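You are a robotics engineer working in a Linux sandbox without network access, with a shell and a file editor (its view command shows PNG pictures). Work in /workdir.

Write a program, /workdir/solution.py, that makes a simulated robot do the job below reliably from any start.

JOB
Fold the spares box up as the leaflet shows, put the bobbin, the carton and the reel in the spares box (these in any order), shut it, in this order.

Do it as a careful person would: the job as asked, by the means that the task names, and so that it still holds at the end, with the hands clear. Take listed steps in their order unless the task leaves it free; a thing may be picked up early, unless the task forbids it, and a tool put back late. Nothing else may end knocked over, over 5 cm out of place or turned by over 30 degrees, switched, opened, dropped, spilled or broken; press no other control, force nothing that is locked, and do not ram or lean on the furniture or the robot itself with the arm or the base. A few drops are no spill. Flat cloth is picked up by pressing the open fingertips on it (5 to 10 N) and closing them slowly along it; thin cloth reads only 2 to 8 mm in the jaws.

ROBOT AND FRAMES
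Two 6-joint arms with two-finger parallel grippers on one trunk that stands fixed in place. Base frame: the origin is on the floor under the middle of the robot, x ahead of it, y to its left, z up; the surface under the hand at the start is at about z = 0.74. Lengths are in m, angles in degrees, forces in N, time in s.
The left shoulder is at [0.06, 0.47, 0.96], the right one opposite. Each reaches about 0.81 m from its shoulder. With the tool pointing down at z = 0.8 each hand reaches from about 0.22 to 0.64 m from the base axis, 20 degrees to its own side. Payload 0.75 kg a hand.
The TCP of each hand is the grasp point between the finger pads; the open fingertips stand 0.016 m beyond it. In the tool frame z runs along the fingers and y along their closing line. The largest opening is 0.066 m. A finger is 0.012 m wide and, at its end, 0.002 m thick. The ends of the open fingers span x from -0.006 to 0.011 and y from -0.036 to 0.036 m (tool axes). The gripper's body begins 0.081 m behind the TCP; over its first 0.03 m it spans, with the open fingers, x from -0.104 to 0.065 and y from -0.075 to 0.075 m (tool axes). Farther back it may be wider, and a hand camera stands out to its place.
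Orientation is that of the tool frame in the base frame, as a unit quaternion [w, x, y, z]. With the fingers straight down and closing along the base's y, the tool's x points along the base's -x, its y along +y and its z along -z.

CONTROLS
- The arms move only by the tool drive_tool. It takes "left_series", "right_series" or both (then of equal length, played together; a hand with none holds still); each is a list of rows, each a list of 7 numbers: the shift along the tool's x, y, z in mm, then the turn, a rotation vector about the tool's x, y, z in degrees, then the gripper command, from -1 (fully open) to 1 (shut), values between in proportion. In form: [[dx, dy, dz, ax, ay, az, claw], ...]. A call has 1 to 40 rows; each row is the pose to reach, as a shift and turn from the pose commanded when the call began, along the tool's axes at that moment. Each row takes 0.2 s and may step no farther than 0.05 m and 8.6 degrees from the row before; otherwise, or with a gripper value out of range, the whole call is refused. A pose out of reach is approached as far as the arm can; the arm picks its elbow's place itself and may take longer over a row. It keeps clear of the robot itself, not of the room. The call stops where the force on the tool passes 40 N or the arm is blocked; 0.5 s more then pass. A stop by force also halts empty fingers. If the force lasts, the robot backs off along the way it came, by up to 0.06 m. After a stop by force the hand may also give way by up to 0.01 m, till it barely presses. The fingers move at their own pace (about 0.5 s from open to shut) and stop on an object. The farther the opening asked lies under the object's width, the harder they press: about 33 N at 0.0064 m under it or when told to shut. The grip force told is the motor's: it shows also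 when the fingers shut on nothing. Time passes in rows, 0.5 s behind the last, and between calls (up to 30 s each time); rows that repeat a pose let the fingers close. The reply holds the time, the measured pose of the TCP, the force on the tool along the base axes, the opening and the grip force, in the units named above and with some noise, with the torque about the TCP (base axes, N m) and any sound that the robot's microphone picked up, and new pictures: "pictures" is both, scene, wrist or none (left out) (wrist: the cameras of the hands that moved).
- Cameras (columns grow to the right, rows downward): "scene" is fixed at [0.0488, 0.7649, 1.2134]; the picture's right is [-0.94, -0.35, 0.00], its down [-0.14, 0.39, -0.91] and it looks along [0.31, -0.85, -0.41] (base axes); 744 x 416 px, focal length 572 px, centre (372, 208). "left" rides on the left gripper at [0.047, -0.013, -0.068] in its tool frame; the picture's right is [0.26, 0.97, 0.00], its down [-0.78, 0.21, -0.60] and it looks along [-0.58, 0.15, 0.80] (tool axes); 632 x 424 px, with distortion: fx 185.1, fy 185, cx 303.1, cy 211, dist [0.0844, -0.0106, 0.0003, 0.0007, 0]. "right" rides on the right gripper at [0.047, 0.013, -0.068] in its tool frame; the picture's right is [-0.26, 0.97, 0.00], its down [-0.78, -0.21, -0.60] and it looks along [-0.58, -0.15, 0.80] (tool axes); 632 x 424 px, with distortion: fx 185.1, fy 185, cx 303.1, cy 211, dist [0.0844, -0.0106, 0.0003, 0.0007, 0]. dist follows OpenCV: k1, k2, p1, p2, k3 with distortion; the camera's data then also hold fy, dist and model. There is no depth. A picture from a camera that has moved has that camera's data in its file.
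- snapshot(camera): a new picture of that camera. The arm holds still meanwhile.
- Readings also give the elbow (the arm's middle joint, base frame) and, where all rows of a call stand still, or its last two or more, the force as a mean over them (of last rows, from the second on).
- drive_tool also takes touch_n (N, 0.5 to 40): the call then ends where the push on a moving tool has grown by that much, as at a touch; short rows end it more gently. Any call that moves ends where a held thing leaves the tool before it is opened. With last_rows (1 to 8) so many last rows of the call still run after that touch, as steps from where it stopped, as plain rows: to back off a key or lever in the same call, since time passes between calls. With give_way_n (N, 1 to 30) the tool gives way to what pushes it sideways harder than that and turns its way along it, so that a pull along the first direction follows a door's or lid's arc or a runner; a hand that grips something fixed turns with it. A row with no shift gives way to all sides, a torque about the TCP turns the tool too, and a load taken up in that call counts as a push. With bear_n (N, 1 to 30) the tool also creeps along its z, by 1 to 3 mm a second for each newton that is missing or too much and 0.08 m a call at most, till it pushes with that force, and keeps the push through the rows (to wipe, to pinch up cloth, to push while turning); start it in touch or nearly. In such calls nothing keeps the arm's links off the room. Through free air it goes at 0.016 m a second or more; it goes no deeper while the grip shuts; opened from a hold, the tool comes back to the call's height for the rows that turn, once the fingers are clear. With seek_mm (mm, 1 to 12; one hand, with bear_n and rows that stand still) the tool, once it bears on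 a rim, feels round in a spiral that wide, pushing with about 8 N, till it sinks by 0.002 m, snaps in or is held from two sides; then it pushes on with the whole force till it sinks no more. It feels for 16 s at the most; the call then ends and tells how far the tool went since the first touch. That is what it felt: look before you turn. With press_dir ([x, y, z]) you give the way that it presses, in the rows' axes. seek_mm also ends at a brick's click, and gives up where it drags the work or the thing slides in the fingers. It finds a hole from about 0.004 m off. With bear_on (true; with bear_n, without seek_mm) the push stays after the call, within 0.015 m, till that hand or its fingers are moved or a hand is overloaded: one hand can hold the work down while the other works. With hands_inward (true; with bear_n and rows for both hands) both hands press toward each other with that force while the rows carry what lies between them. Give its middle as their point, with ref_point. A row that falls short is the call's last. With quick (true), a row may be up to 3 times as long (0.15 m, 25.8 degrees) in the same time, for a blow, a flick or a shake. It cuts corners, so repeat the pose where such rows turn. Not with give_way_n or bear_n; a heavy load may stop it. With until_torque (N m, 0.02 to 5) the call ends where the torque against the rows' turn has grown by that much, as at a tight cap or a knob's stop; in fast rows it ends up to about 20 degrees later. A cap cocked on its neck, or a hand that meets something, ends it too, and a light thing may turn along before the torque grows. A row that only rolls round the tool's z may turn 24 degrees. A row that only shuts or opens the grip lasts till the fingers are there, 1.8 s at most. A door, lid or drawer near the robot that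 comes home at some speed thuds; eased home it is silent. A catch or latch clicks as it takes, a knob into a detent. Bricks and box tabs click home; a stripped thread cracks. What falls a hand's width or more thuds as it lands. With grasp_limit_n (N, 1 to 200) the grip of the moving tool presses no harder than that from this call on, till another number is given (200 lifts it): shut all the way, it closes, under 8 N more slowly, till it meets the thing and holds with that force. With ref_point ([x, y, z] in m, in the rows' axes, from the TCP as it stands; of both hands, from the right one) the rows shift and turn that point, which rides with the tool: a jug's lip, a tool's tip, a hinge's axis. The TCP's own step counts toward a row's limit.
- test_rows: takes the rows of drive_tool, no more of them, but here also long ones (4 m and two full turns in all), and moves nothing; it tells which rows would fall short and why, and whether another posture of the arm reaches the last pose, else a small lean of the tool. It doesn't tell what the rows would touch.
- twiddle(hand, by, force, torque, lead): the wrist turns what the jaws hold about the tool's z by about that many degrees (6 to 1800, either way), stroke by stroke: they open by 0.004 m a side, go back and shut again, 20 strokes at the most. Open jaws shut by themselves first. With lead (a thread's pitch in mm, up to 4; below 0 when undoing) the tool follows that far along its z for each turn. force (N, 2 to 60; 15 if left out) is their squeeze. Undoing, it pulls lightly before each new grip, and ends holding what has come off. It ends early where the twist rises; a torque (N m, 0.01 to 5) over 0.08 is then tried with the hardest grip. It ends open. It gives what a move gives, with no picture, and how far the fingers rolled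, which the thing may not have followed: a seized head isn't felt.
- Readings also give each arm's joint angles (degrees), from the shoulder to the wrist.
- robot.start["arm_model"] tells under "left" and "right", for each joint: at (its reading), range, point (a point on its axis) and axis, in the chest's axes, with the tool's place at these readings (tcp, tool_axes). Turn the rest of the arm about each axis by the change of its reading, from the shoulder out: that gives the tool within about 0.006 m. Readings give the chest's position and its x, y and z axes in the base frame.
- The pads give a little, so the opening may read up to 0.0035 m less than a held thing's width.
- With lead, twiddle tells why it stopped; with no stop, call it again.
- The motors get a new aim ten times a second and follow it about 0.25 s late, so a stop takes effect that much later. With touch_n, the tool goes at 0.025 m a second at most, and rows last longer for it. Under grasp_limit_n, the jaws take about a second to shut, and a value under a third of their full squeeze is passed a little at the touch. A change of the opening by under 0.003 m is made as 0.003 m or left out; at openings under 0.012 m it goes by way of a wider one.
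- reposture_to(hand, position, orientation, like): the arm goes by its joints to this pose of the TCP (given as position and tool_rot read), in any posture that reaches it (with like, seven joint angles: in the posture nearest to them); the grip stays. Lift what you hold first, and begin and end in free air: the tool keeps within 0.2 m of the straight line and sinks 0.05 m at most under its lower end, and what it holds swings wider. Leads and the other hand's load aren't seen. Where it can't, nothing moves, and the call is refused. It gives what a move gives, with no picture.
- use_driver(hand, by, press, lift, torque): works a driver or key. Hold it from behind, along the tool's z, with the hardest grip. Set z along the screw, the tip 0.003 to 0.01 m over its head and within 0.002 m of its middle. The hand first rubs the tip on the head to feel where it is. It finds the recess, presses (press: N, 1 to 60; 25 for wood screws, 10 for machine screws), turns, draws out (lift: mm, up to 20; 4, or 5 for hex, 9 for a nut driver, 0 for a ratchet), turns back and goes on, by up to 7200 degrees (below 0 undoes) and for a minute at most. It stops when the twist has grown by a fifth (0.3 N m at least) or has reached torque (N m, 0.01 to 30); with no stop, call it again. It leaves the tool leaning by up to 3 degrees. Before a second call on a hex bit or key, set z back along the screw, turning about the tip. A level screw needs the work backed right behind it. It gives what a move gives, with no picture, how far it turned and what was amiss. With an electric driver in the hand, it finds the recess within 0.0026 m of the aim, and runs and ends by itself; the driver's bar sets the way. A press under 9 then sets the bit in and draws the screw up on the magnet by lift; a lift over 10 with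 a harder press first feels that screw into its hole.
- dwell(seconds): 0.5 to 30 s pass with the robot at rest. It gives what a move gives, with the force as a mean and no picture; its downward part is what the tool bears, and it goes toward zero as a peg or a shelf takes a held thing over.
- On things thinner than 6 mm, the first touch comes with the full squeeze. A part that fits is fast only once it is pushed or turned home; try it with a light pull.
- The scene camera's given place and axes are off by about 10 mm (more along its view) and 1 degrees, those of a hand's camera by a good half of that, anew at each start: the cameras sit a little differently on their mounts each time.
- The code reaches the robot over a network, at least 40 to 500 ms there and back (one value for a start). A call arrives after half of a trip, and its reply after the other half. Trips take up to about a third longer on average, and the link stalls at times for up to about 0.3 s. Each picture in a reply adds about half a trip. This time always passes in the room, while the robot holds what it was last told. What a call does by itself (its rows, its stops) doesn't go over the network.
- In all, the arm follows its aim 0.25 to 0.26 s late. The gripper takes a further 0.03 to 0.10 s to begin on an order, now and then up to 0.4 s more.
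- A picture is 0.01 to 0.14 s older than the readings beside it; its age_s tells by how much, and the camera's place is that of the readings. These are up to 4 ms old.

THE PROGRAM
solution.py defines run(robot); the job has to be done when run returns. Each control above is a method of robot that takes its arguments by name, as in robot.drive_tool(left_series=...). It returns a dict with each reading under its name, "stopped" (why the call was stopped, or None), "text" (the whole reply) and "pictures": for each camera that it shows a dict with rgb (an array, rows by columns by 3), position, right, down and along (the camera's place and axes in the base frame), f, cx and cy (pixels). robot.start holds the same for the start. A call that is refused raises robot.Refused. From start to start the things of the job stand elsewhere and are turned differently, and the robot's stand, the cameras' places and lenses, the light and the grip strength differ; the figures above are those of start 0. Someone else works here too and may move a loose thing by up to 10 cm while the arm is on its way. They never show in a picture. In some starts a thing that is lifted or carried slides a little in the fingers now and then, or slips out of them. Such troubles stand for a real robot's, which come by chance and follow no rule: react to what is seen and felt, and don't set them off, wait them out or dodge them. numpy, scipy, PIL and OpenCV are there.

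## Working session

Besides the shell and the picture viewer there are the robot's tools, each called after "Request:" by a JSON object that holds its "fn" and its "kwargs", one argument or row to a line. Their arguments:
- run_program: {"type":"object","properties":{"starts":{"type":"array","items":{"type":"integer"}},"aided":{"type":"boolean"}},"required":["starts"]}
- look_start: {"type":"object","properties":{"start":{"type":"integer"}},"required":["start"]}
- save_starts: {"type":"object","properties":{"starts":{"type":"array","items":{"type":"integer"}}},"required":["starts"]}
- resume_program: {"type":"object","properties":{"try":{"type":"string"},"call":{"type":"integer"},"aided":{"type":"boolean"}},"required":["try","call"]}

Start 0 reads:
time_s: 0.0
left_position: [0.3587, 0.2159, 1.011]
left_tool_rot: [-0.004, 0.0, 1.0, 0.004]
left_force: [-0.4, 0.6, -0.3]
left_moment: [0.01, 0.0, 0.02]
left_gripper_width: 0.066
left_grasp_force: 0.1
left_joint angles: [40.4, 7.3, 0.0, 90.2, 0.0, 83.2, 40.3]
left_elbow: [0.134, 0.407, 1.2499]
right_position: [0.4021, -0.1129, 0.9673]
right_tool_rot: [-0.005, -0.001, 1.0, -0.005]
right_force: [-0.2, 0.3, 0.6]
right_moment: [0.01, 0.01, 0.0]
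right_gripper_width: 0.066
right_grasp_force: 0.1
right_joint angles: [46.2, 29.3, 0.0, 65.6, 0.0, 86.0, 46.1]
right_elbow: [0.1969, -0.3272, 1.1932]
chest position: [-0.0001, -0.0001, 0.96]
chest axes: [[1.0, 0.0, 0.0], [0.0, 1.0, 0.0], [0.0, 0.0, 1.0]]
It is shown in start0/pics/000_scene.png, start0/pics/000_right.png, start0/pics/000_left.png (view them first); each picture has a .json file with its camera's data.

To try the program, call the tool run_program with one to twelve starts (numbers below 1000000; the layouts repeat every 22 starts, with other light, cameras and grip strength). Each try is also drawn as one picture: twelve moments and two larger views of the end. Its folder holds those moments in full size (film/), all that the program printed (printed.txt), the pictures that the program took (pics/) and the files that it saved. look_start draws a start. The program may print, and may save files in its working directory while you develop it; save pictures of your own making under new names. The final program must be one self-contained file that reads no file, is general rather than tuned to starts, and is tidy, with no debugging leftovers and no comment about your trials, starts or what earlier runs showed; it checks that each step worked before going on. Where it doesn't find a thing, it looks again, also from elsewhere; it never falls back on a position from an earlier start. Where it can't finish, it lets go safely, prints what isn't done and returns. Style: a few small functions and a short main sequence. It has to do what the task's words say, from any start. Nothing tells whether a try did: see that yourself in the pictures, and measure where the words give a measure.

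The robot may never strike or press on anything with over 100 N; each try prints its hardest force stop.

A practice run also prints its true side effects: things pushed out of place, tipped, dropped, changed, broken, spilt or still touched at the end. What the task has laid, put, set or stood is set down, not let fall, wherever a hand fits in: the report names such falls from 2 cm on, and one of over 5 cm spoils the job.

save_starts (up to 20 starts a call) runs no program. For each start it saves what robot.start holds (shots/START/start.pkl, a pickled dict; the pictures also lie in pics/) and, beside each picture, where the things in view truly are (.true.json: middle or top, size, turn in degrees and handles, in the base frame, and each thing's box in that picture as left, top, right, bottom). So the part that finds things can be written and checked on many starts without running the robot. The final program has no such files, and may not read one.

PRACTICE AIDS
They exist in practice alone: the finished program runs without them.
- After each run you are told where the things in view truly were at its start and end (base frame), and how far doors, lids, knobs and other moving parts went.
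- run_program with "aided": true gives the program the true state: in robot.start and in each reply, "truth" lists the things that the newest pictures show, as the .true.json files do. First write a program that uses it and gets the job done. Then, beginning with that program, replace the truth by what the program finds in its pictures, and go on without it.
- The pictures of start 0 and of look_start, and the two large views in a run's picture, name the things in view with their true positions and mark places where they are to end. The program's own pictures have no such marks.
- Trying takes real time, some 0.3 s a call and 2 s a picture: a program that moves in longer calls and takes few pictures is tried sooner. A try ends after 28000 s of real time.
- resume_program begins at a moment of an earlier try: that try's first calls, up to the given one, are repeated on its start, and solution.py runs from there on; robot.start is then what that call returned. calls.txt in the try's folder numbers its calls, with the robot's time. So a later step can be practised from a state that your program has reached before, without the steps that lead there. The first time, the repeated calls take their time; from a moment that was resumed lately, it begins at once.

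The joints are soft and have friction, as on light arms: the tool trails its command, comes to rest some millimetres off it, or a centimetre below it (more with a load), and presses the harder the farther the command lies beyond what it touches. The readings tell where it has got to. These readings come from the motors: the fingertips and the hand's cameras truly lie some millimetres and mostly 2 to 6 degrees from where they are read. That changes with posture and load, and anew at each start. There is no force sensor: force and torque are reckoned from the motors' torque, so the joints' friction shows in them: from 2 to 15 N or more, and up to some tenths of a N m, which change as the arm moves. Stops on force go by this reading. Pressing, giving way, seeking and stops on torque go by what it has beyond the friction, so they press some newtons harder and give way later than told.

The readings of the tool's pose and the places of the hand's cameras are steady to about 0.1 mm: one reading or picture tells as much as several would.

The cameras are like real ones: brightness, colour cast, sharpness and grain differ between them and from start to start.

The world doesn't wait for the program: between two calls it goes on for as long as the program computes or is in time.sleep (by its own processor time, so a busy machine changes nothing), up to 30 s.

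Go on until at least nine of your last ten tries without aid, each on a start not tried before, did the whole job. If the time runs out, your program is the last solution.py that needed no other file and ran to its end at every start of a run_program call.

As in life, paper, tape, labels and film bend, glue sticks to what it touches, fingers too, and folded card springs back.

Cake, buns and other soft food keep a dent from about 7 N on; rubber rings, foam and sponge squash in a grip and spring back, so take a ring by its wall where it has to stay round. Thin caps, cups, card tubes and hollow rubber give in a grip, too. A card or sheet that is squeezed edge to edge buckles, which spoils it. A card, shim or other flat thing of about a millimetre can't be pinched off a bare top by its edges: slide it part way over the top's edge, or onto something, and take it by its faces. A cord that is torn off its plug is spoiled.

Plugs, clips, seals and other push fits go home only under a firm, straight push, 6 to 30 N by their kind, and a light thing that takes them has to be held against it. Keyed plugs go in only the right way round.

```bash
cd /workdir; ls -laR . | head -50; nproc; free -g; python3 -c "import numpy, scipy, cv2, PIL; print(numpy.__version__, scipy.__version__, cv2.__version__, PIL.__version__)"; python3 --version
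```

```text
.:
total 16
drwxr-xr-x  4 agent agent 4096 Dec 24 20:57 .
drwxr-xr-x 22 root  root  4096 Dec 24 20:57 ..
drwxr-xr-x  2 agent agent 4096 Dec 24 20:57 pics
drwxr-xr-x  3 agent agent 4096 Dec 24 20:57 start0

./pics:
total 8
drwxr-xr-x 2 agent agent 4096 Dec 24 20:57 .
drwxr-xr-x 4 agent agent 4096 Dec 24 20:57 ..

./start0:
total 12
drwxr-xr-x 3 agent agent 4096 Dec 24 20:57 .
drwxr-xr-x 4 agent agent 4096 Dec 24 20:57 ..
drwxr-xr-x 2 agent agent 4096 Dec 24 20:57 pics

./start0/pics:
total 1208
drwxr-xr-x 2 agent agent   4096 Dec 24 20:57 .
drwxr-xr-x 3 agent agent   4096 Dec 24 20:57 ..
-rw-r--r-- 1 agent agent    275 Jan  1  1970 000_left.json
-rw-r--r-- 1 agent agent 386278 Jan  1  1970 000_left.png
-rw-r--r-- 1 agent agent    277 Jan  1  1970 000_right.json
-rw-r--r-- 1 agent agent 386574 Jan  1  1970 000_right.png
-rw-r--r-- 1 agent agent    199 Jan  1  1970 000_scene.json
-rw-r--r-- 1 agent agent 437620 Jan  1  1970 000_scene.png
2
               total        used        free      shared  buff/cache   available
Mem:               3           0           3           0           0           3
Swap:              0           0           0
2.3.5 1.16.1 4.12.0 12.3.0
Python 3.13.15
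```

View /workdir/start0/pics/000_scene.png

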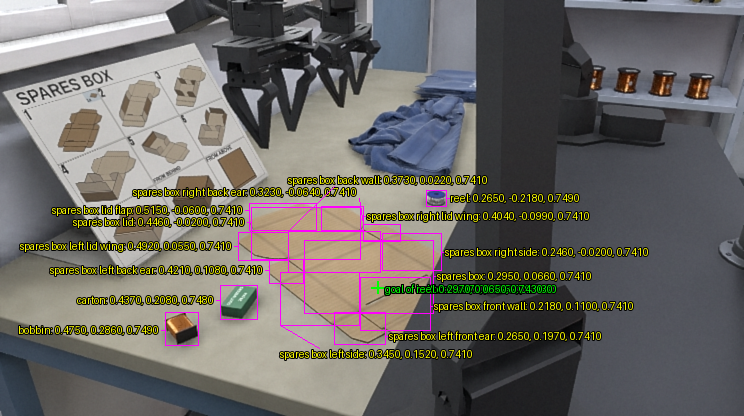

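View /workdir/start0/pics/000_right.png

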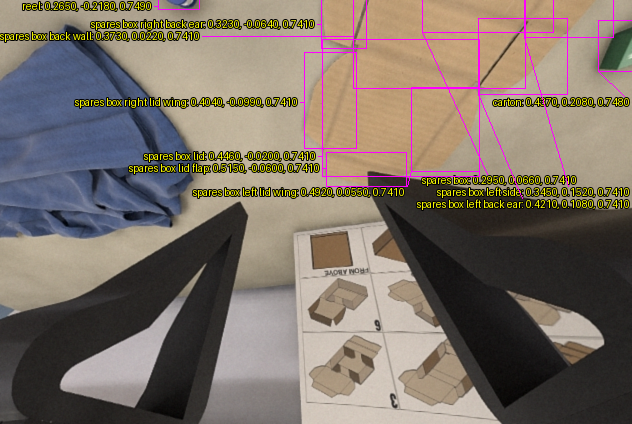

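View /workdir/start0/pics/000_left.png

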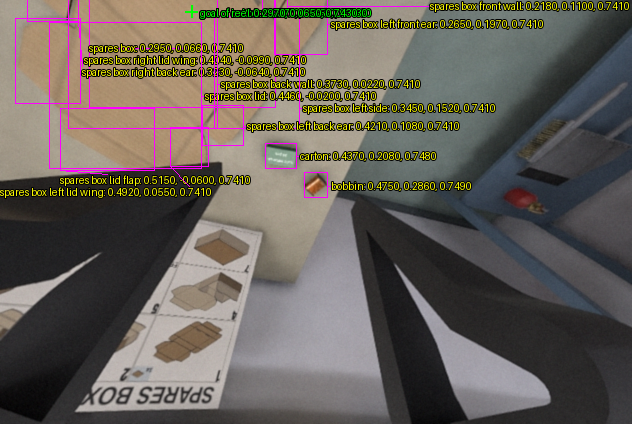

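Request:
{"fn": "save_starts", "kwargs": {
  "starts": [0,1,2,3,4,5,6,7,8,9,10,11,12,13,14,15,16,17,18,19]
}}

```text
shots/0: start.pkl, pics/000_scene.true.json, pics/000_right.true.json, pics/000_left.true.json
shots/1: start.pkl, pics/000_scene.true.json, pics/000_right.true.json, pics/000_left.true.json
shots/2: start.pkl, pics/000_scene.true.json, pics/000_right.true.json, pics/000_left.true.json
shots/3: start.pkl, pics/000_scene.true.json, pics/000_right.true.json, pics/000_left.true.json
shots/4: start.pkl, pics/000_scene.true.json, pics/000_right.true.json, pics/000_left.true.json
shots/5: start.pkl, pics/000_scene.true.json, pics/000_right.true.json, pics/000_left.true.json
shots/6: start.pkl, pics/000_scene.true.json, pics/000_right.true.json, pics/000_left.true.json
shots/7: start.pkl, pics/000_scene.true.json, pics/000_right.true.json, pics/000_left.true.json
shots/8: start.pkl, pics/000_scene.true.json, pics/000_right.true.json, pics/000_left.true.json
shots/9: start.pkl, pics/000_scene.true.json, pics/000_right.true.json, pics/000_left.true.json
shots/10: start.pkl, pics/000_scene.true.json, pics/000_right.true.json, pics/000_left.true.json
shots/11: start.pkl, pics/000_scene.true.json, pics/000_right.true.json, pics/000_left.true.json
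shots/12: start.pkl, pics/000_scene.true.json, pics/000_right.true.json, pics/000_left.true.json
shots/13: start.pkl, pics/000_scene.true.json, pics/000_right.true.json, pics/000_left.true.json
shots/14: start.pkl, pics/000_scene.true.json, pics/000_right.true.json, pics/000_left.true.json
shots/15: start.pkl, pics/000_scene.true.json, pics/000_right.true.json, pics/000_left.true.json
shots/16: start.pkl, pics/000_scene.true.json, pics/000_right.true.json, pics/000_left.true.json
shots/17: start.pkl, pics/000_scene.true.json, pics/000_right.true.json, pics/000_left.true.json
shots/18: start.pkl, pics/000_scene.true.json, pics/000_right.true.json, pics/000_left.true.json
shots/19: start.pkl, pics/000_scene.true.json, pics/000_right.true.json, pics/000_left.true.json
```

```bash
cd /workdir; cat start0/pics/*.json
```

```text
{"position": [0.3118, 0.2021, 1.0792], "right": [-0.2563, 0.9666, 0.0096], "down": [0.7803, 0.201, 0.5922], "along": [0.5704, 0.1593, -0.8057], "f": 185.1, "cx": 303.1, "cy": 211.0, "fy": 185.0, "dist": [0.0844, -0.0106, 0.0003, 0.0007, 0], "model": "radial", "age_s": 0.044}{"position": [0.3553, -0.0993, 1.0362], "right": [0.2529, 0.9674, -0.013], "down": [0.782, -0.1965, 0.5914], "along": [0.5696, -0.1597, -0.8063], "f": 185.1, "cx": 303.1, "cy": 211.0, "fy": 185.0, "dist": [0.0844, -0.0106, 0.0003, 0.0007, 0], "model": "radial", "age_s": 0.024}{"position": [0.0488, 0.7649, 1.2134], "right": [-0.9384, -0.3454, 0.0], "down": [-0.1428, 0.3879, -0.9106], "along": [0.3145, -0.8545, -0.4133], "f": 571.5, "cx": 372.0, "cy": 208.0, "age_s": 0.032}
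```

Request:
{"fn": "save_starts", "kwargs": {
  "starts": [20,21,22,23,24,25,26,27,28,29,30,31,32,33,34,35,36,37,38,39]
}}

```text
shots/20: start.pkl, pics/000_scene.true.json, pics/000_right.true.json, pics/000_left.true.json
shots/21: start.pkl, pics/000_scene.true.json, pics/000_right.true.json, pics/000_left.true.json
shots/22: start.pkl, pics/000_scene.true.json, pics/000_right.true.json, pics/000_left.true.json
shots/23: start.pkl, pics/000_scene.true.json, pics/000_right.true.json, pics/000_left.true.json
shots/24: start.pkl, pics/000_scene.true.json, pics/000_right.true.json, pics/000_left.true.json
shots/25: start.pkl, pics/000_scene.true.json, pics/000_right.true.json, pics/000_left.true.json
shots/26: start.pkl, pics/000_scene.true.json, pics/000_right.true.json, pics/000_left.true.json
shots/27: start.pkl, pics/000_scene.true.json, pics/000_right.true.json, pics/000_left.true.json
shots/28: start.pkl, pics/000_scene.true.json, pics/000_right.true.json, pics/000_left.true.json
shots/29: start.pkl, pics/000_scene.true.json, pics/000_right.true.json, pics/000_left.true.json
shots/30: start.pkl, pics/000_scene.true.json, pics/000_right.true.json, pics/000_left.true.json
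shots/31: start.pkl, pics/000_scene.true.json, pics/000_right.true.json, pics/000_left.true.json
shots/32: start.pkl, pics/000_scene.true.json, pics/000_right.true.json, pics/000_left.true.json
shots/33: start.pkl, pics/000_scene.true.json, pics/000_right.true.json, pics/000_left.true.json
shots/34: start.pkl, pics/000_scene.true.json, pics/000_right.true.json, pics/000_left.true.json
shots/35: start.pkl, pics/000_scene.true.json, pics/000_right.true.json, pics/000_left.true.json
shots/36: start.pkl, pics/000_scene.true.json, pics/000_right.true.json, pics/000_left.true.json
shots/37: start.pkl, pics/000_scene.true.json, pics/000_right.true.json, pics/000_left.true.json
shots/38: start.pkl, pics/000_scene.true.json, pics/000_right.true.json, pics/000_left.true.json
shots/39: start.pkl, pics/000_scene.true.json, pics/000_right.true.json, pics/000_left.true.json
```

```bash
cd /workdir; ls shots/0 shots/0/pics; cat shots/0/pics/000_scene.true.json; python3 -c "
import pickle
s=pickle.load(open('shots/0/start.pkl','rb'))
for k,v in s.items():
    if k=='pictures':
        for c,p in v.items(): print(c,{a:(b if a!='rgb' else b.shape) for a,b in p.items()})
    else: print(k,':',v)
"
```

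```text
shots/0:
pics
start.pkl

shots/0/pics:
000_left.json
000_left.png
000_left.true.json
000_right.json
000_right.png
000_right.true.json
000_scene.json
000_scene.png
000_scene.true.json
{"time_s": 0.0, "things": [{"name": "spares box", "centre": [0.295, 0.066, 0.741], "size": [0.153, 0.133, 0.003], "yaw": -120.0, "tilt": 0, "foot_top_z": [0.74, 0.743], "box": [304, 240, 433, 313]}, {"name": "bobbin", "centre": [0.475, 0.286, 0.749], "size": [0.036, 0.028, 0.018], "yaw": 149.0, "tilt": 0, "foot_top_z": [0.74, 0.758], "box": [165, 312, 198, 345]}, {"name": "spares box inside", "top": [0.297, 0.065, 0.743], "size": [0.126, 0.096], "yaw": -120.0}, {"name": "carton", "centre": [0.437, 0.208, 0.748], "size": [0.052, 0.03, 0.017], "yaw": -83.0, "tilt": 0, "foot_top_z": [0.74, 0.757], "box": [220, 285, 257, 319]}, {"name": "reel", "centre": [0.265, -0.218, 0.749], "size": [0.036, 0.036, 0.018], "yaw": 119.0, "tilt": 0, "foot_top_z": [0.74, 0.758], "box": [426, 190, 446, 206]}, {"name": "spares box right lid wing", "centre": [0.404, -0.099, 0.741], "handles": [[0.407, -0.114, 0.741]], "moves": "turns", "axis": [-0.87, 0.5, 0.0], "pivot": [0.41, -0.083, 0.741], "now": 0.0, "shut_open": [90.0, 0.0], "box": [321, 206, 363, 230]}, {"name": "spares box right back ear", "centre": [0.323, -0.064, 0.741], "handles": [[0.342, -0.07, 0.741]], "moves": "turns", "axis": [-0.5, -0.87, 0.0], "pivot": [0.301, -0.052, 0.741], "now": 0.0, "shut_open": [90.0, 0.0], "box": [363, 224, 400, 241]}, {"name": "spares box lid", "centre": [0.446, -0.02, 0.741], "moves": "turns", "axis": [-0.5, -0.87, 0.0], "pivot": [0.392, 0.01, 0.741], "now": -0.0, "shut_open": [90.0, 0.0], "box": [251, 207, 360, 259]}, {"name": "spares box lid flap", "centre": [0.515, -0.06, 0.741], "handles": [[0.524, -0.065, 0.741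]], "moves": "turns", "axis": [-0.5, -0.87, 0.0], "pivot": [0.499, -0.051, 0.741], "now": 0.0, "shut_open": [90.0, 0.0], "box": [249, 203, 316, 230]}, {"name": "spares box back wall", "centre": [0.373, 0.022, 0.741], "moves": "turns", "axis": [-0.5, -0.87, 0.0], "pivot": [0.353, 0.033, 0.741], "now": -0.0, "shut_open": [90.0, 0.0], "box": [288, 231, 380, 272]}, {"name": "spares box left side", "centre": [0.345, 0.152, 0.741], "moves": "turns", "axis": [0.87, -0.5, 0.0], "pivot": [0.333, 0.132, 0.741], "now": -0.0, "shut_open": [90.0, 0.0], "box": [280, 272, 359, 325]}, {"name": "spares box left front ear", "centre": [0.265, 0.197, 0.741], "handles": [[0.241, 0.201, 0.741]], "moves": "turns", "axis": [0.5, 0.87, 0.0], "pivot": [0.29, 0.184, 0.741], "now": -0.0, "shut_open": [90.0, 0.0], "box": [334, 312, 385, 344]}, {"name": "spares box right side", "centre": [0.246, -0.02, 0.741], "moves": "turns", "axis": [-0.87, 0.5, 0.0], "pivot": [0.257, 0.0, 0.741], "now": -0.0, "shut_open": [90.0, 0.0], "box": [382, 233, 441, 270]}, {"name": "spares box left lid wing", "centre": [0.492, 0.055, 0.741], "handles": [[0.507, 0.061, 0.741]], "moves": "turns", "axis": [0.87, -0.5, 0.0], "pivot": [0.482, 0.042, 0.741], "now": 0.0, "shut_open": [90.0, 0.0], "box": [238, 232, 288, 260]}, {"name": "spares box left back ear", "centre": [0.421, 0.108, 0.741], "handles": [[0.433, 0.09, 0.741]], "moves": "turns", "axis": [-0.5, -0.87, 0.0], "pivot": [0.4, 0.121, 0.741], "now": 0.0, "shut_open": [90.0, 0.0], "box": [269, 259, 303, 283]}, {"name": "spares box front wall", "centre": [0.218, 0.11, 0.741], "moves": "turns", "axis": [0.5, 0.87, 0.0], "pivot": [0.238, 0.099, 0.741], "now": -0.0, "shut_open": [90.0, 0.0], "box": [360, 277, 430, 330]}]}stopped : None
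text : time_s: 0.0
left_position: [0.3587, 0.2159, 1.011]
left_tool_rot: [-0.004, 0.0, 1.0, 0.004]
left_force: [-0.4, 0.6, -0.3]
left_moment: [0.01, 0.0, 0.02]
left_gripper_width: 0.066
left_grasp_force: 0.1
left_joint angles: [40.4, 7.3, 0.0, 90.2, 0.0, 83.2, 40.3]
left_elbow: [0.134, 0.407, 1.2499]
right_position: [0.4021, -0.1129, 0.9673]
right_tool_rot: [-0.005, -0.001, 1.0, -0.005]
right_force: [-0.2, 0.3, 0.6]
right_moment: [0.01, 0.01, 0.0]
right_gripper_width: 0.066
right_grasp_force: 0.1
right_joint angles: [46.2, 29.3, 0.0, 65.6, 0.0, 86.0, 46.1]
right_elbow: [0.1969, -0.3272, 1.1932]
chest position: [-0.0001, -0.0001, 0.96]
chest axes: [[1.0, 0.0, 0.0], [0.0, 1.0, 0.0], [0.0, 0.0, 1.0]]
time_s : 0.0
left_position : [0.3587, 0.2159, 1.011]
left_tool_rot : [-0.004, 0.0, 1.0, 0.004]
left_force : [-0.4, 0.6, -0.3]
left_moment : [0.01, 0.0, 0.02]
left_gripper_width : 0.066
left_grasp_force : 0.1
left_joint angles : [40.4, 7.3, 0.0, 90.2, 0.0, 83.2, 40.3]
left_elbow : [0.134, 0.407, 1.2499]
right_position : [0.4021, -0.1129, 0.9673]
right_tool_rot : [-0.005, -0.001, 1.0, -0.005]
right_force : [-0.2, 0.3, 0.6]
right_moment : [0.01, 0.01, 0.0]
right_gripper_width : 0.066
right_grasp_force : 0.1
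right_joint angles : [46.2, 29.3, 0.0, 65.6, 0.0, 86.0, 46.1]
right_elbow : [0.1969, -0.3272, 1.1932]
chest position : [-0.0001, -0.0001, 0.96]
chest axes : [[1.0, 0.0, 0.0], [0.0, 1.0, 0.0], [0.0, 0.0, 1.0]]
scene {'position': array([0.0488, 0.7649, 1.2134]), 'right': array([-0.9384, -0.3454,  0.    ]), 'down': array([-0.1428,  0.3879, -0.9106]), 'along': array([ 0.3145, -0.8545, -0.4133]), 'f': 571.5, 'cx': 372.0, 'cy': 208.0, 'age_s': 0.032, 'rgb': (416, 744, 3)}
right {'position': array([ 0.3553, -0.0993,  1.0362]), 'right': array([ 0.2529,  0.9674, -0.013 ]), 'down': array([ 0.782 , -0.1965,  0.5914]), 'along': array([ 0.5696, -0.1597, -0.8063]), 'f': 185.1, 'cx': 303.1, 'cy': 211.0, 'fy': 185.0, 'dist': array([ 0.0844, -0.0106,  0.0003,  0.0007,  0.    ]), 'model': 'radial', 'age_s': 0.024, 'rgb': (424, 632, 3)}
left {'position': array([0.3118, 0.2021, 1.0792]), 'right': array([-0.2563,  0.9666,  0.0096]), 'down': array([0.7803, 0.201 , 0.5922]), 'along': array([ 0.5704,  0.1593, -0.8057]), 'f': 185.1, 'cx': 303.1, 'cy': 211.0, 'fy': 185.0, 'dist': array([ 0.0844, -0.0106,  0.0003,  0.0007,  0.    ]), 'model': 'radial', 'age_s': 0.044, 'rgb': (424, 632, 3)}
arm_model : {'left': {'at': [40.4, 7.3, 0.0, 90.21, -0.01, 83.2, 40.31], 'range': [[-175.0, 175.0], [-104.0, 70.0], [0.0, 0.0], [2.0, 178.0], [-175.0, 175.0], [-105.0, 126.0], [-175.0, 175.0]], 'point': [[0.06, 0.47, -0.048], [0.06, 0.47, 0.0], [0.06, 0.47, 0.0], [0.134, 0.407, 0.29], [0.285, 0.2785, 0.2638], [0.3605, 0.2142, 0.2508], [0.3595, 0.2151, 0.146]], 'axis': [[0.0, 0.0, -1.0], [0.6481, 0.7615, 0.0], [0.0, 0.0, 0.0], [0.6481, 0.7615, 0.0], [-0.755, 0.6426, 0.1307], [0.6482, 0.7615, 0.0002], [0.0094, -0.0083, 0.9999]], 'slides': [False, False, False, False, False, False, False], 'tcp': [0.3587, 0.2159, 0.051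], 'tool_axes': [[-1.0, 0.0008, 0.0086], [0.0009, 1.0, 0.0083], [-0.0086, 0.0083, -0.9999]]}, 'right': {'at': [46.22, 29.26, 0.0, 65.6, 0.04, 86.01, 46.06], 'range': [[-175.0, 175.0], [-104.0, 70.0], [0.0, 0.0], [2.0, 178.0], [-175.0, 175.0], [-105.0, 126.0], [-175.0, 175.0]], 'point': [[0.06, -0.47, -0.0481], [0.06, -0.47, 0.0], [0.06, -0.47, 0.0], [0.1974, -0.3266, 0.2326], [0.3353, -0.1828, 0.2157], [0.4042, -0.1108, 0.2072], [0.4031, -0.1119, 0.1025]], 'axis': [[0.0, 0.0, 1.0], [-0.722, 0.6919, 0.0], [0.0, 0.0, 0.0], [-0.722, 0.6919, 0.0], [0.6894, 0.7194, -0.0846], [-0.722, 0.6919, 0.0006], [-0.0109, -0.0105, -0.9999]], 'slides': [False, False, False, False, False, False, False], 'tcp': [0.4021, -0.1129, 0.0075], 'tool_axes': [[-0.9999, -0.0019, 0.0101], [-0.002, 0.9999, -0.0105], [-0.0101, -0.0105, -0.9999]]}}
```

```bash
cd /workdir; mkdir -p v; python3 -c "
from PIL import Image
im=Image.open('shots/0/pics/000_scene.png'); im.resize((1488,832),Image.LANCZOS).save('v/s0.png')
im.crop((0,30,300,250)).resize((1500,1100),Image.LANCZOS).save('v/leaf0.png')
ims=[Image.open(f'shots/{i}/pics/000_scene.png') for i in range(22)]
for k in range(2):
    W=Image.new('RGB',(620*3,347*4))
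    for j,i in enumerate(ims[k*12:k*12+12]):
        W.paste(i.resize((620,347),Image.LANCZOS),((j%3)*620,(j//3)*347))
    W.save(f'v/sheet{k}.png')
"
python3 - <<'E'
import json
for i in range(24):
    t={}
    for c in ['left','right','scene']:
        for x in json.load(open(f'/workdir/shots/{i}/pics/000_{c}.true.json'))['things']:
            t[x['name']]=x
    b=t['spares box']
    print(i,b['centre'],b['size'],b['yaw'],t['spares box inside']['size'],'|',*[ (n,t[n]['centre'],t[n]['size'],t[n]['yaw']) for n in ['bobbin','carton','reel'] if n in t], [n for n in t if not n.startswith('spares') and n not in ['bobbin','carton','reel']])
E
```

```text
0 [0.295, 0.066, 0.741] [0.153, 0.133, 0.003] -120.0 [0.126, 0.096] | ('bobbin', [0.475, 0.286, 0.749], [0.036, 0.028, 0.018], 149.0) ('carton', [0.437, 0.208, 0.748], [0.052, 0.03, 0.017], -83.0) ('reel', [0.265, -0.218, 0.749], [0.036, 0.036, 0.018], 119.0) []
1 [0.328, -0.018, 0.741] [0.153, 0.133, 0.003] -109.0 [0.126, 0.096] | ('bobbin', [0.329, 0.17, 0.749], [0.036, 0.028, 0.018], 24.0) ('carton', [0.521, 0.118, 0.748], [0.052, 0.03, 0.017], -159.0) ('reel', [0.379, -0.206, 0.749], [0.036, 0.036, 0.018], -42.0) []
2 [0.36, 0.013, 0.741] [0.153, 0.133, 0.003] -89.0 [0.126, 0.096] | ('bobbin', [0.309, 0.202, 0.749], [0.036, 0.028, 0.018], 137.0) ('carton', [0.403, 0.21, 0.748], [0.052, 0.03, 0.017], 58.0) ('reel', [0.351, -0.172, 0.749], [0.036, 0.036, 0.018], -29.0) []
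3 [0.345, 0.043, 0.741] [0.153, 0.133, 0.003] -108.0 [0.126, 0.096] | ('bobbin', [0.458, 0.176, 0.749], [0.036, 0.028, 0.018], -7.0) ('carton', [0.584, 0.186, 0.748], [0.052, 0.03, 0.017], 76.0) ('reel', [0.403, -0.158, 0.749], [0.036, 0.036, 0.018], -66.0) []
4 [0.265, -0.068, 0.741] [0.153, 0.133, 0.003] -94.0 [0.126, 0.096] | ('bobbin', [0.509, 0.07, 0.749], [0.036, 0.028, 0.018], -84.0) ('carton', [0.423, 0.13, 0.748], [0.052, 0.03, 0.017], 151.0) ('reel', [0.365, -0.248, 0.749], [0.036, 0.036, 0.018], -153.0) []
5 [0.301, 0.076, 0.741] [0.153, 0.133, 0.003] -110.0 [0.126, 0.096] | ('bobbin', [0.317, 0.292, 0.749], [0.036, 0.028, 0.018], -86.0) ('carton', [0.511, 0.257, 0.748], [0.052, 0.03, 0.017], -52.0) ('reel', [0.408, -0.142, 0.749], [0.036, 0.036, 0.018], -59.0) []
6 [0.28, -0.004, 0.741] [0.153, 0.133, 0.003] -79.0 [0.126, 0.096] | ('bobbin', [0.313, 0.243, 0.749], [0.036, 0.028, 0.018], 45.0) ('carton', [0.493, 0.234, 0.748], [0.052, 0.03, 0.017], -25.0) ('reel', [0.505, -0.159, 0.749], [0.036, 0.036, 0.018], -49.0) []
7 [0.332, 0.046, 0.741] [0.153, 0.133, 0.003] -121.0 [0.126, 0.096] | ('bobbin', [0.398, 0.233, 0.749], [0.036, 0.028, 0.018], -34.0) ('carton', [0.569, 0.236, 0.748], [0.052, 0.03, 0.017], 54.0) ('reel', [0.337, -0.208, 0.749], [0.036, 0.036, 0.018], -116.0) []
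8 [0.314, -0.032, 0.741] [0.153, 0.133, 0.003] -78.0 [0.126, 0.096] | ('bobbin', [0.306, 0.18, 0.749], [0.036, 0.028, 0.018], 163.0) ('carton', [0.441, 0.169, 0.748], [0.052, 0.03, 0.017], 125.0) ('reel', [0.357, -0.287, 0.749], [0.036, 0.036, 0.018], -64.0) []
9 [0.32, -0.061, 0.741] [0.153, 0.133, 0.003] -105.0 [0.126, 0.096] | ('bobbin', [0.414, 0.096, 0.749], [0.036, 0.028, 0.018], -72.0) ('carton', [0.553, 0.052, 0.748], [0.052, 0.03, 0.017], -173.0) ('reel', [0.284, -0.242, 0.749], [0.036, 0.036, 0.018], 171.0) []
10 [0.263, 0.095, 0.741] [0.153, 0.133, 0.003] -66.0 [0.126, 0.096] | ('bobbin', [0.534, 0.268, 0.749], [0.036, 0.028, 0.018], 47.0) ('carton', [0.317, 0.305, 0.748], [0.052, 0.03, 0.017], -167.0) ('reel', [0.368, -0.123, 0.749], [0.036, 0.036, 0.018], -18.0) []
11 [0.362, -0.086, 0.741] [0.153, 0.133, 0.003] -106.0 [0.126, 0.096] | ('bobbin', [0.611, 0.12, 0.749], [0.036, 0.028, 0.018], -8.0) ('carton', [0.432, 0.134, 0.748], [0.052, 0.03, 0.017], -72.0) ('reel', [0.436, -0.312, 0.749], [0.036, 0.036, 0.018], 69.0) []
12 [0.367, 0.123, 0.741] [0.153, 0.133, 0.003] -84.0 [0.126, 0.096] | ('bobbin', [0.352, 0.305, 0.749], [0.036, 0.028, 0.018], 37.0) ('carton', [0.421, 0.305, 0.748], [0.052, 0.03, 0.017], -142.0) ('reel', [0.425, -0.117, 0.749], [0.036, 0.036, 0.018], -97.0) []
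13 [0.355, -0.084, 0.741] [0.153, 0.133, 0.003] -96.0 [0.126, 0.096] | ('bobbin', [0.438, 0.123, 0.749], [0.036, 0.028, 0.018], 13.0) ('carton', [0.515, 0.136, 0.748], [0.052, 0.03, 0.017], -115.0) ('reel', [0.342, -0.312, 0.749], [0.036, 0.036, 0.018], -130.0) []
14 [0.351, -0.092, 0.741] [0.153, 0.133, 0.003] -73.0 [0.126, 0.096] | ('bobbin', [0.591, 0.086, 0.749], [0.036, 0.028, 0.018], -2.0) ('carton', [0.426, 0.119, 0.748], [0.052, 0.03, 0.017], -148.0) ('reel', [0.279, -0.3, 0.749], [0.036, 0.036, 0.018], -116.0) []
15 [0.371, -0.088, 0.741] [0.153, 0.133, 0.003] -65.0 [0.126, 0.096] | ('bobbin', [0.42, 0.095, 0.749], [0.036, 0.028, 0.018], -133.0) ('carton', [0.591, 0.139, 0.748], [0.052, 0.03, 0.017], -159.0) ('reel', [0.294, -0.31, 0.749], [0.036, 0.036, 0.018], 77.0) []
16 [0.339, -0.063, 0.741] [0.153, 0.133, 0.003] -86.0 [0.126, 0.096] | ('bobbin', [0.278, 0.089, 0.749], [0.036, 0.028, 0.018], 62.0) ('carton', [0.462, 0.125, 0.748], [0.052, 0.03, 0.017], 110.0) ('reel', [0.524, -0.244, 0.749], [0.036, 0.036, 0.018], 94.0) []
17 [0.317, -0.06, 0.741] [0.153, 0.133, 0.003] -95.0 [0.126, 0.096] | ('bobbin', [0.404, 0.136, 0.749], [0.036, 0.028, 0.018], 82.0) ('carton', [0.544, 0.081, 0.748], [0.052, 0.03, 0.017], 99.0) ('reel', [0.48, -0.227, 0.749], [0.036, 0.036, 0.018], 0.0) []
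18 [0.28, 0.002, 0.741] [0.153, 0.133, 0.003] -83.0 [0.126, 0.096] | ('bobbin', [0.409, 0.196, 0.749], [0.036, 0.028, 0.018], 119.0) ('carton', [0.331, 0.231, 0.748], [0.052, 0.03, 0.017], 24.0) ('reel', [0.361, -0.143, 0.749], [0.036, 0.036, 0.018], -103.0) []
19 [0.382, 0.025, 0.741] [0.153, 0.133, 0.003] -69.0 [0.126, 0.096] | ('bobbin', [0.583, 0.206, 0.749], [0.036, 0.028, 0.018], 79.0) ('carton', [0.414, 0.219, 0.748], [0.052, 0.03, 0.017], 49.0) ('reel', [0.372, -0.188, 0.749], [0.036, 0.036, 0.018], -81.0) []
20 [0.359, 0.026, 0.741] [0.153, 0.133, 0.003] -101.0 [0.126, 0.096] | ('bobbin', [0.453, 0.191, 0.749], [0.036, 0.028, 0.018], -82.0) ('carton', [0.53, 0.168, 0.748], [0.052, 0.03, 0.017], 8.0) ('reel', [0.463, -0.172, 0.749], [0.036, 0.036, 0.018], -161.0) []
21 [0.381, 0.055, 0.741] [0.153, 0.133, 0.003] -102.0 [0.126, 0.096] | ('bobbin', [0.604, 0.227, 0.749], [0.036, 0.028, 0.018], 31.0) ('carton', [0.48, 0.208, 0.748], [0.052, 0.03, 0.017], 164.0) ('reel', [0.336, -0.149, 0.749], [0.036, 0.036, 0.018], 156.0) []
22 [0.295, 0.066, 0.741] [0.153, 0.133, 0.003] -120.0 [0.126, 0.096] | ('bobbin', [0.475, 0.286, 0.749], [0.036, 0.028, 0.018], 149.0) ('carton', [0.437, 0.209, 0.748], [0.052, 0.03, 0.017], -83.0) ('reel', [0.265, -0.218, 0.749], [0.036, 0.036, 0.018], 119.0) []
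23 [0.328, -0.018, 0.741] [0.153, 0.133, 0.003] -109.0 [0.126, 0.096] | ('bobbin', [0.329, 0.17, 0.749], [0.036, 0.028, 0.018], 24.0) ('carton', [0.521, 0.118, 0.748], [0.052, 0.03, 0.017], -159.0) ('reel', [0.379, -0.206, 0.749], [0.036, 0.036, 0.018], -42.0) []
```

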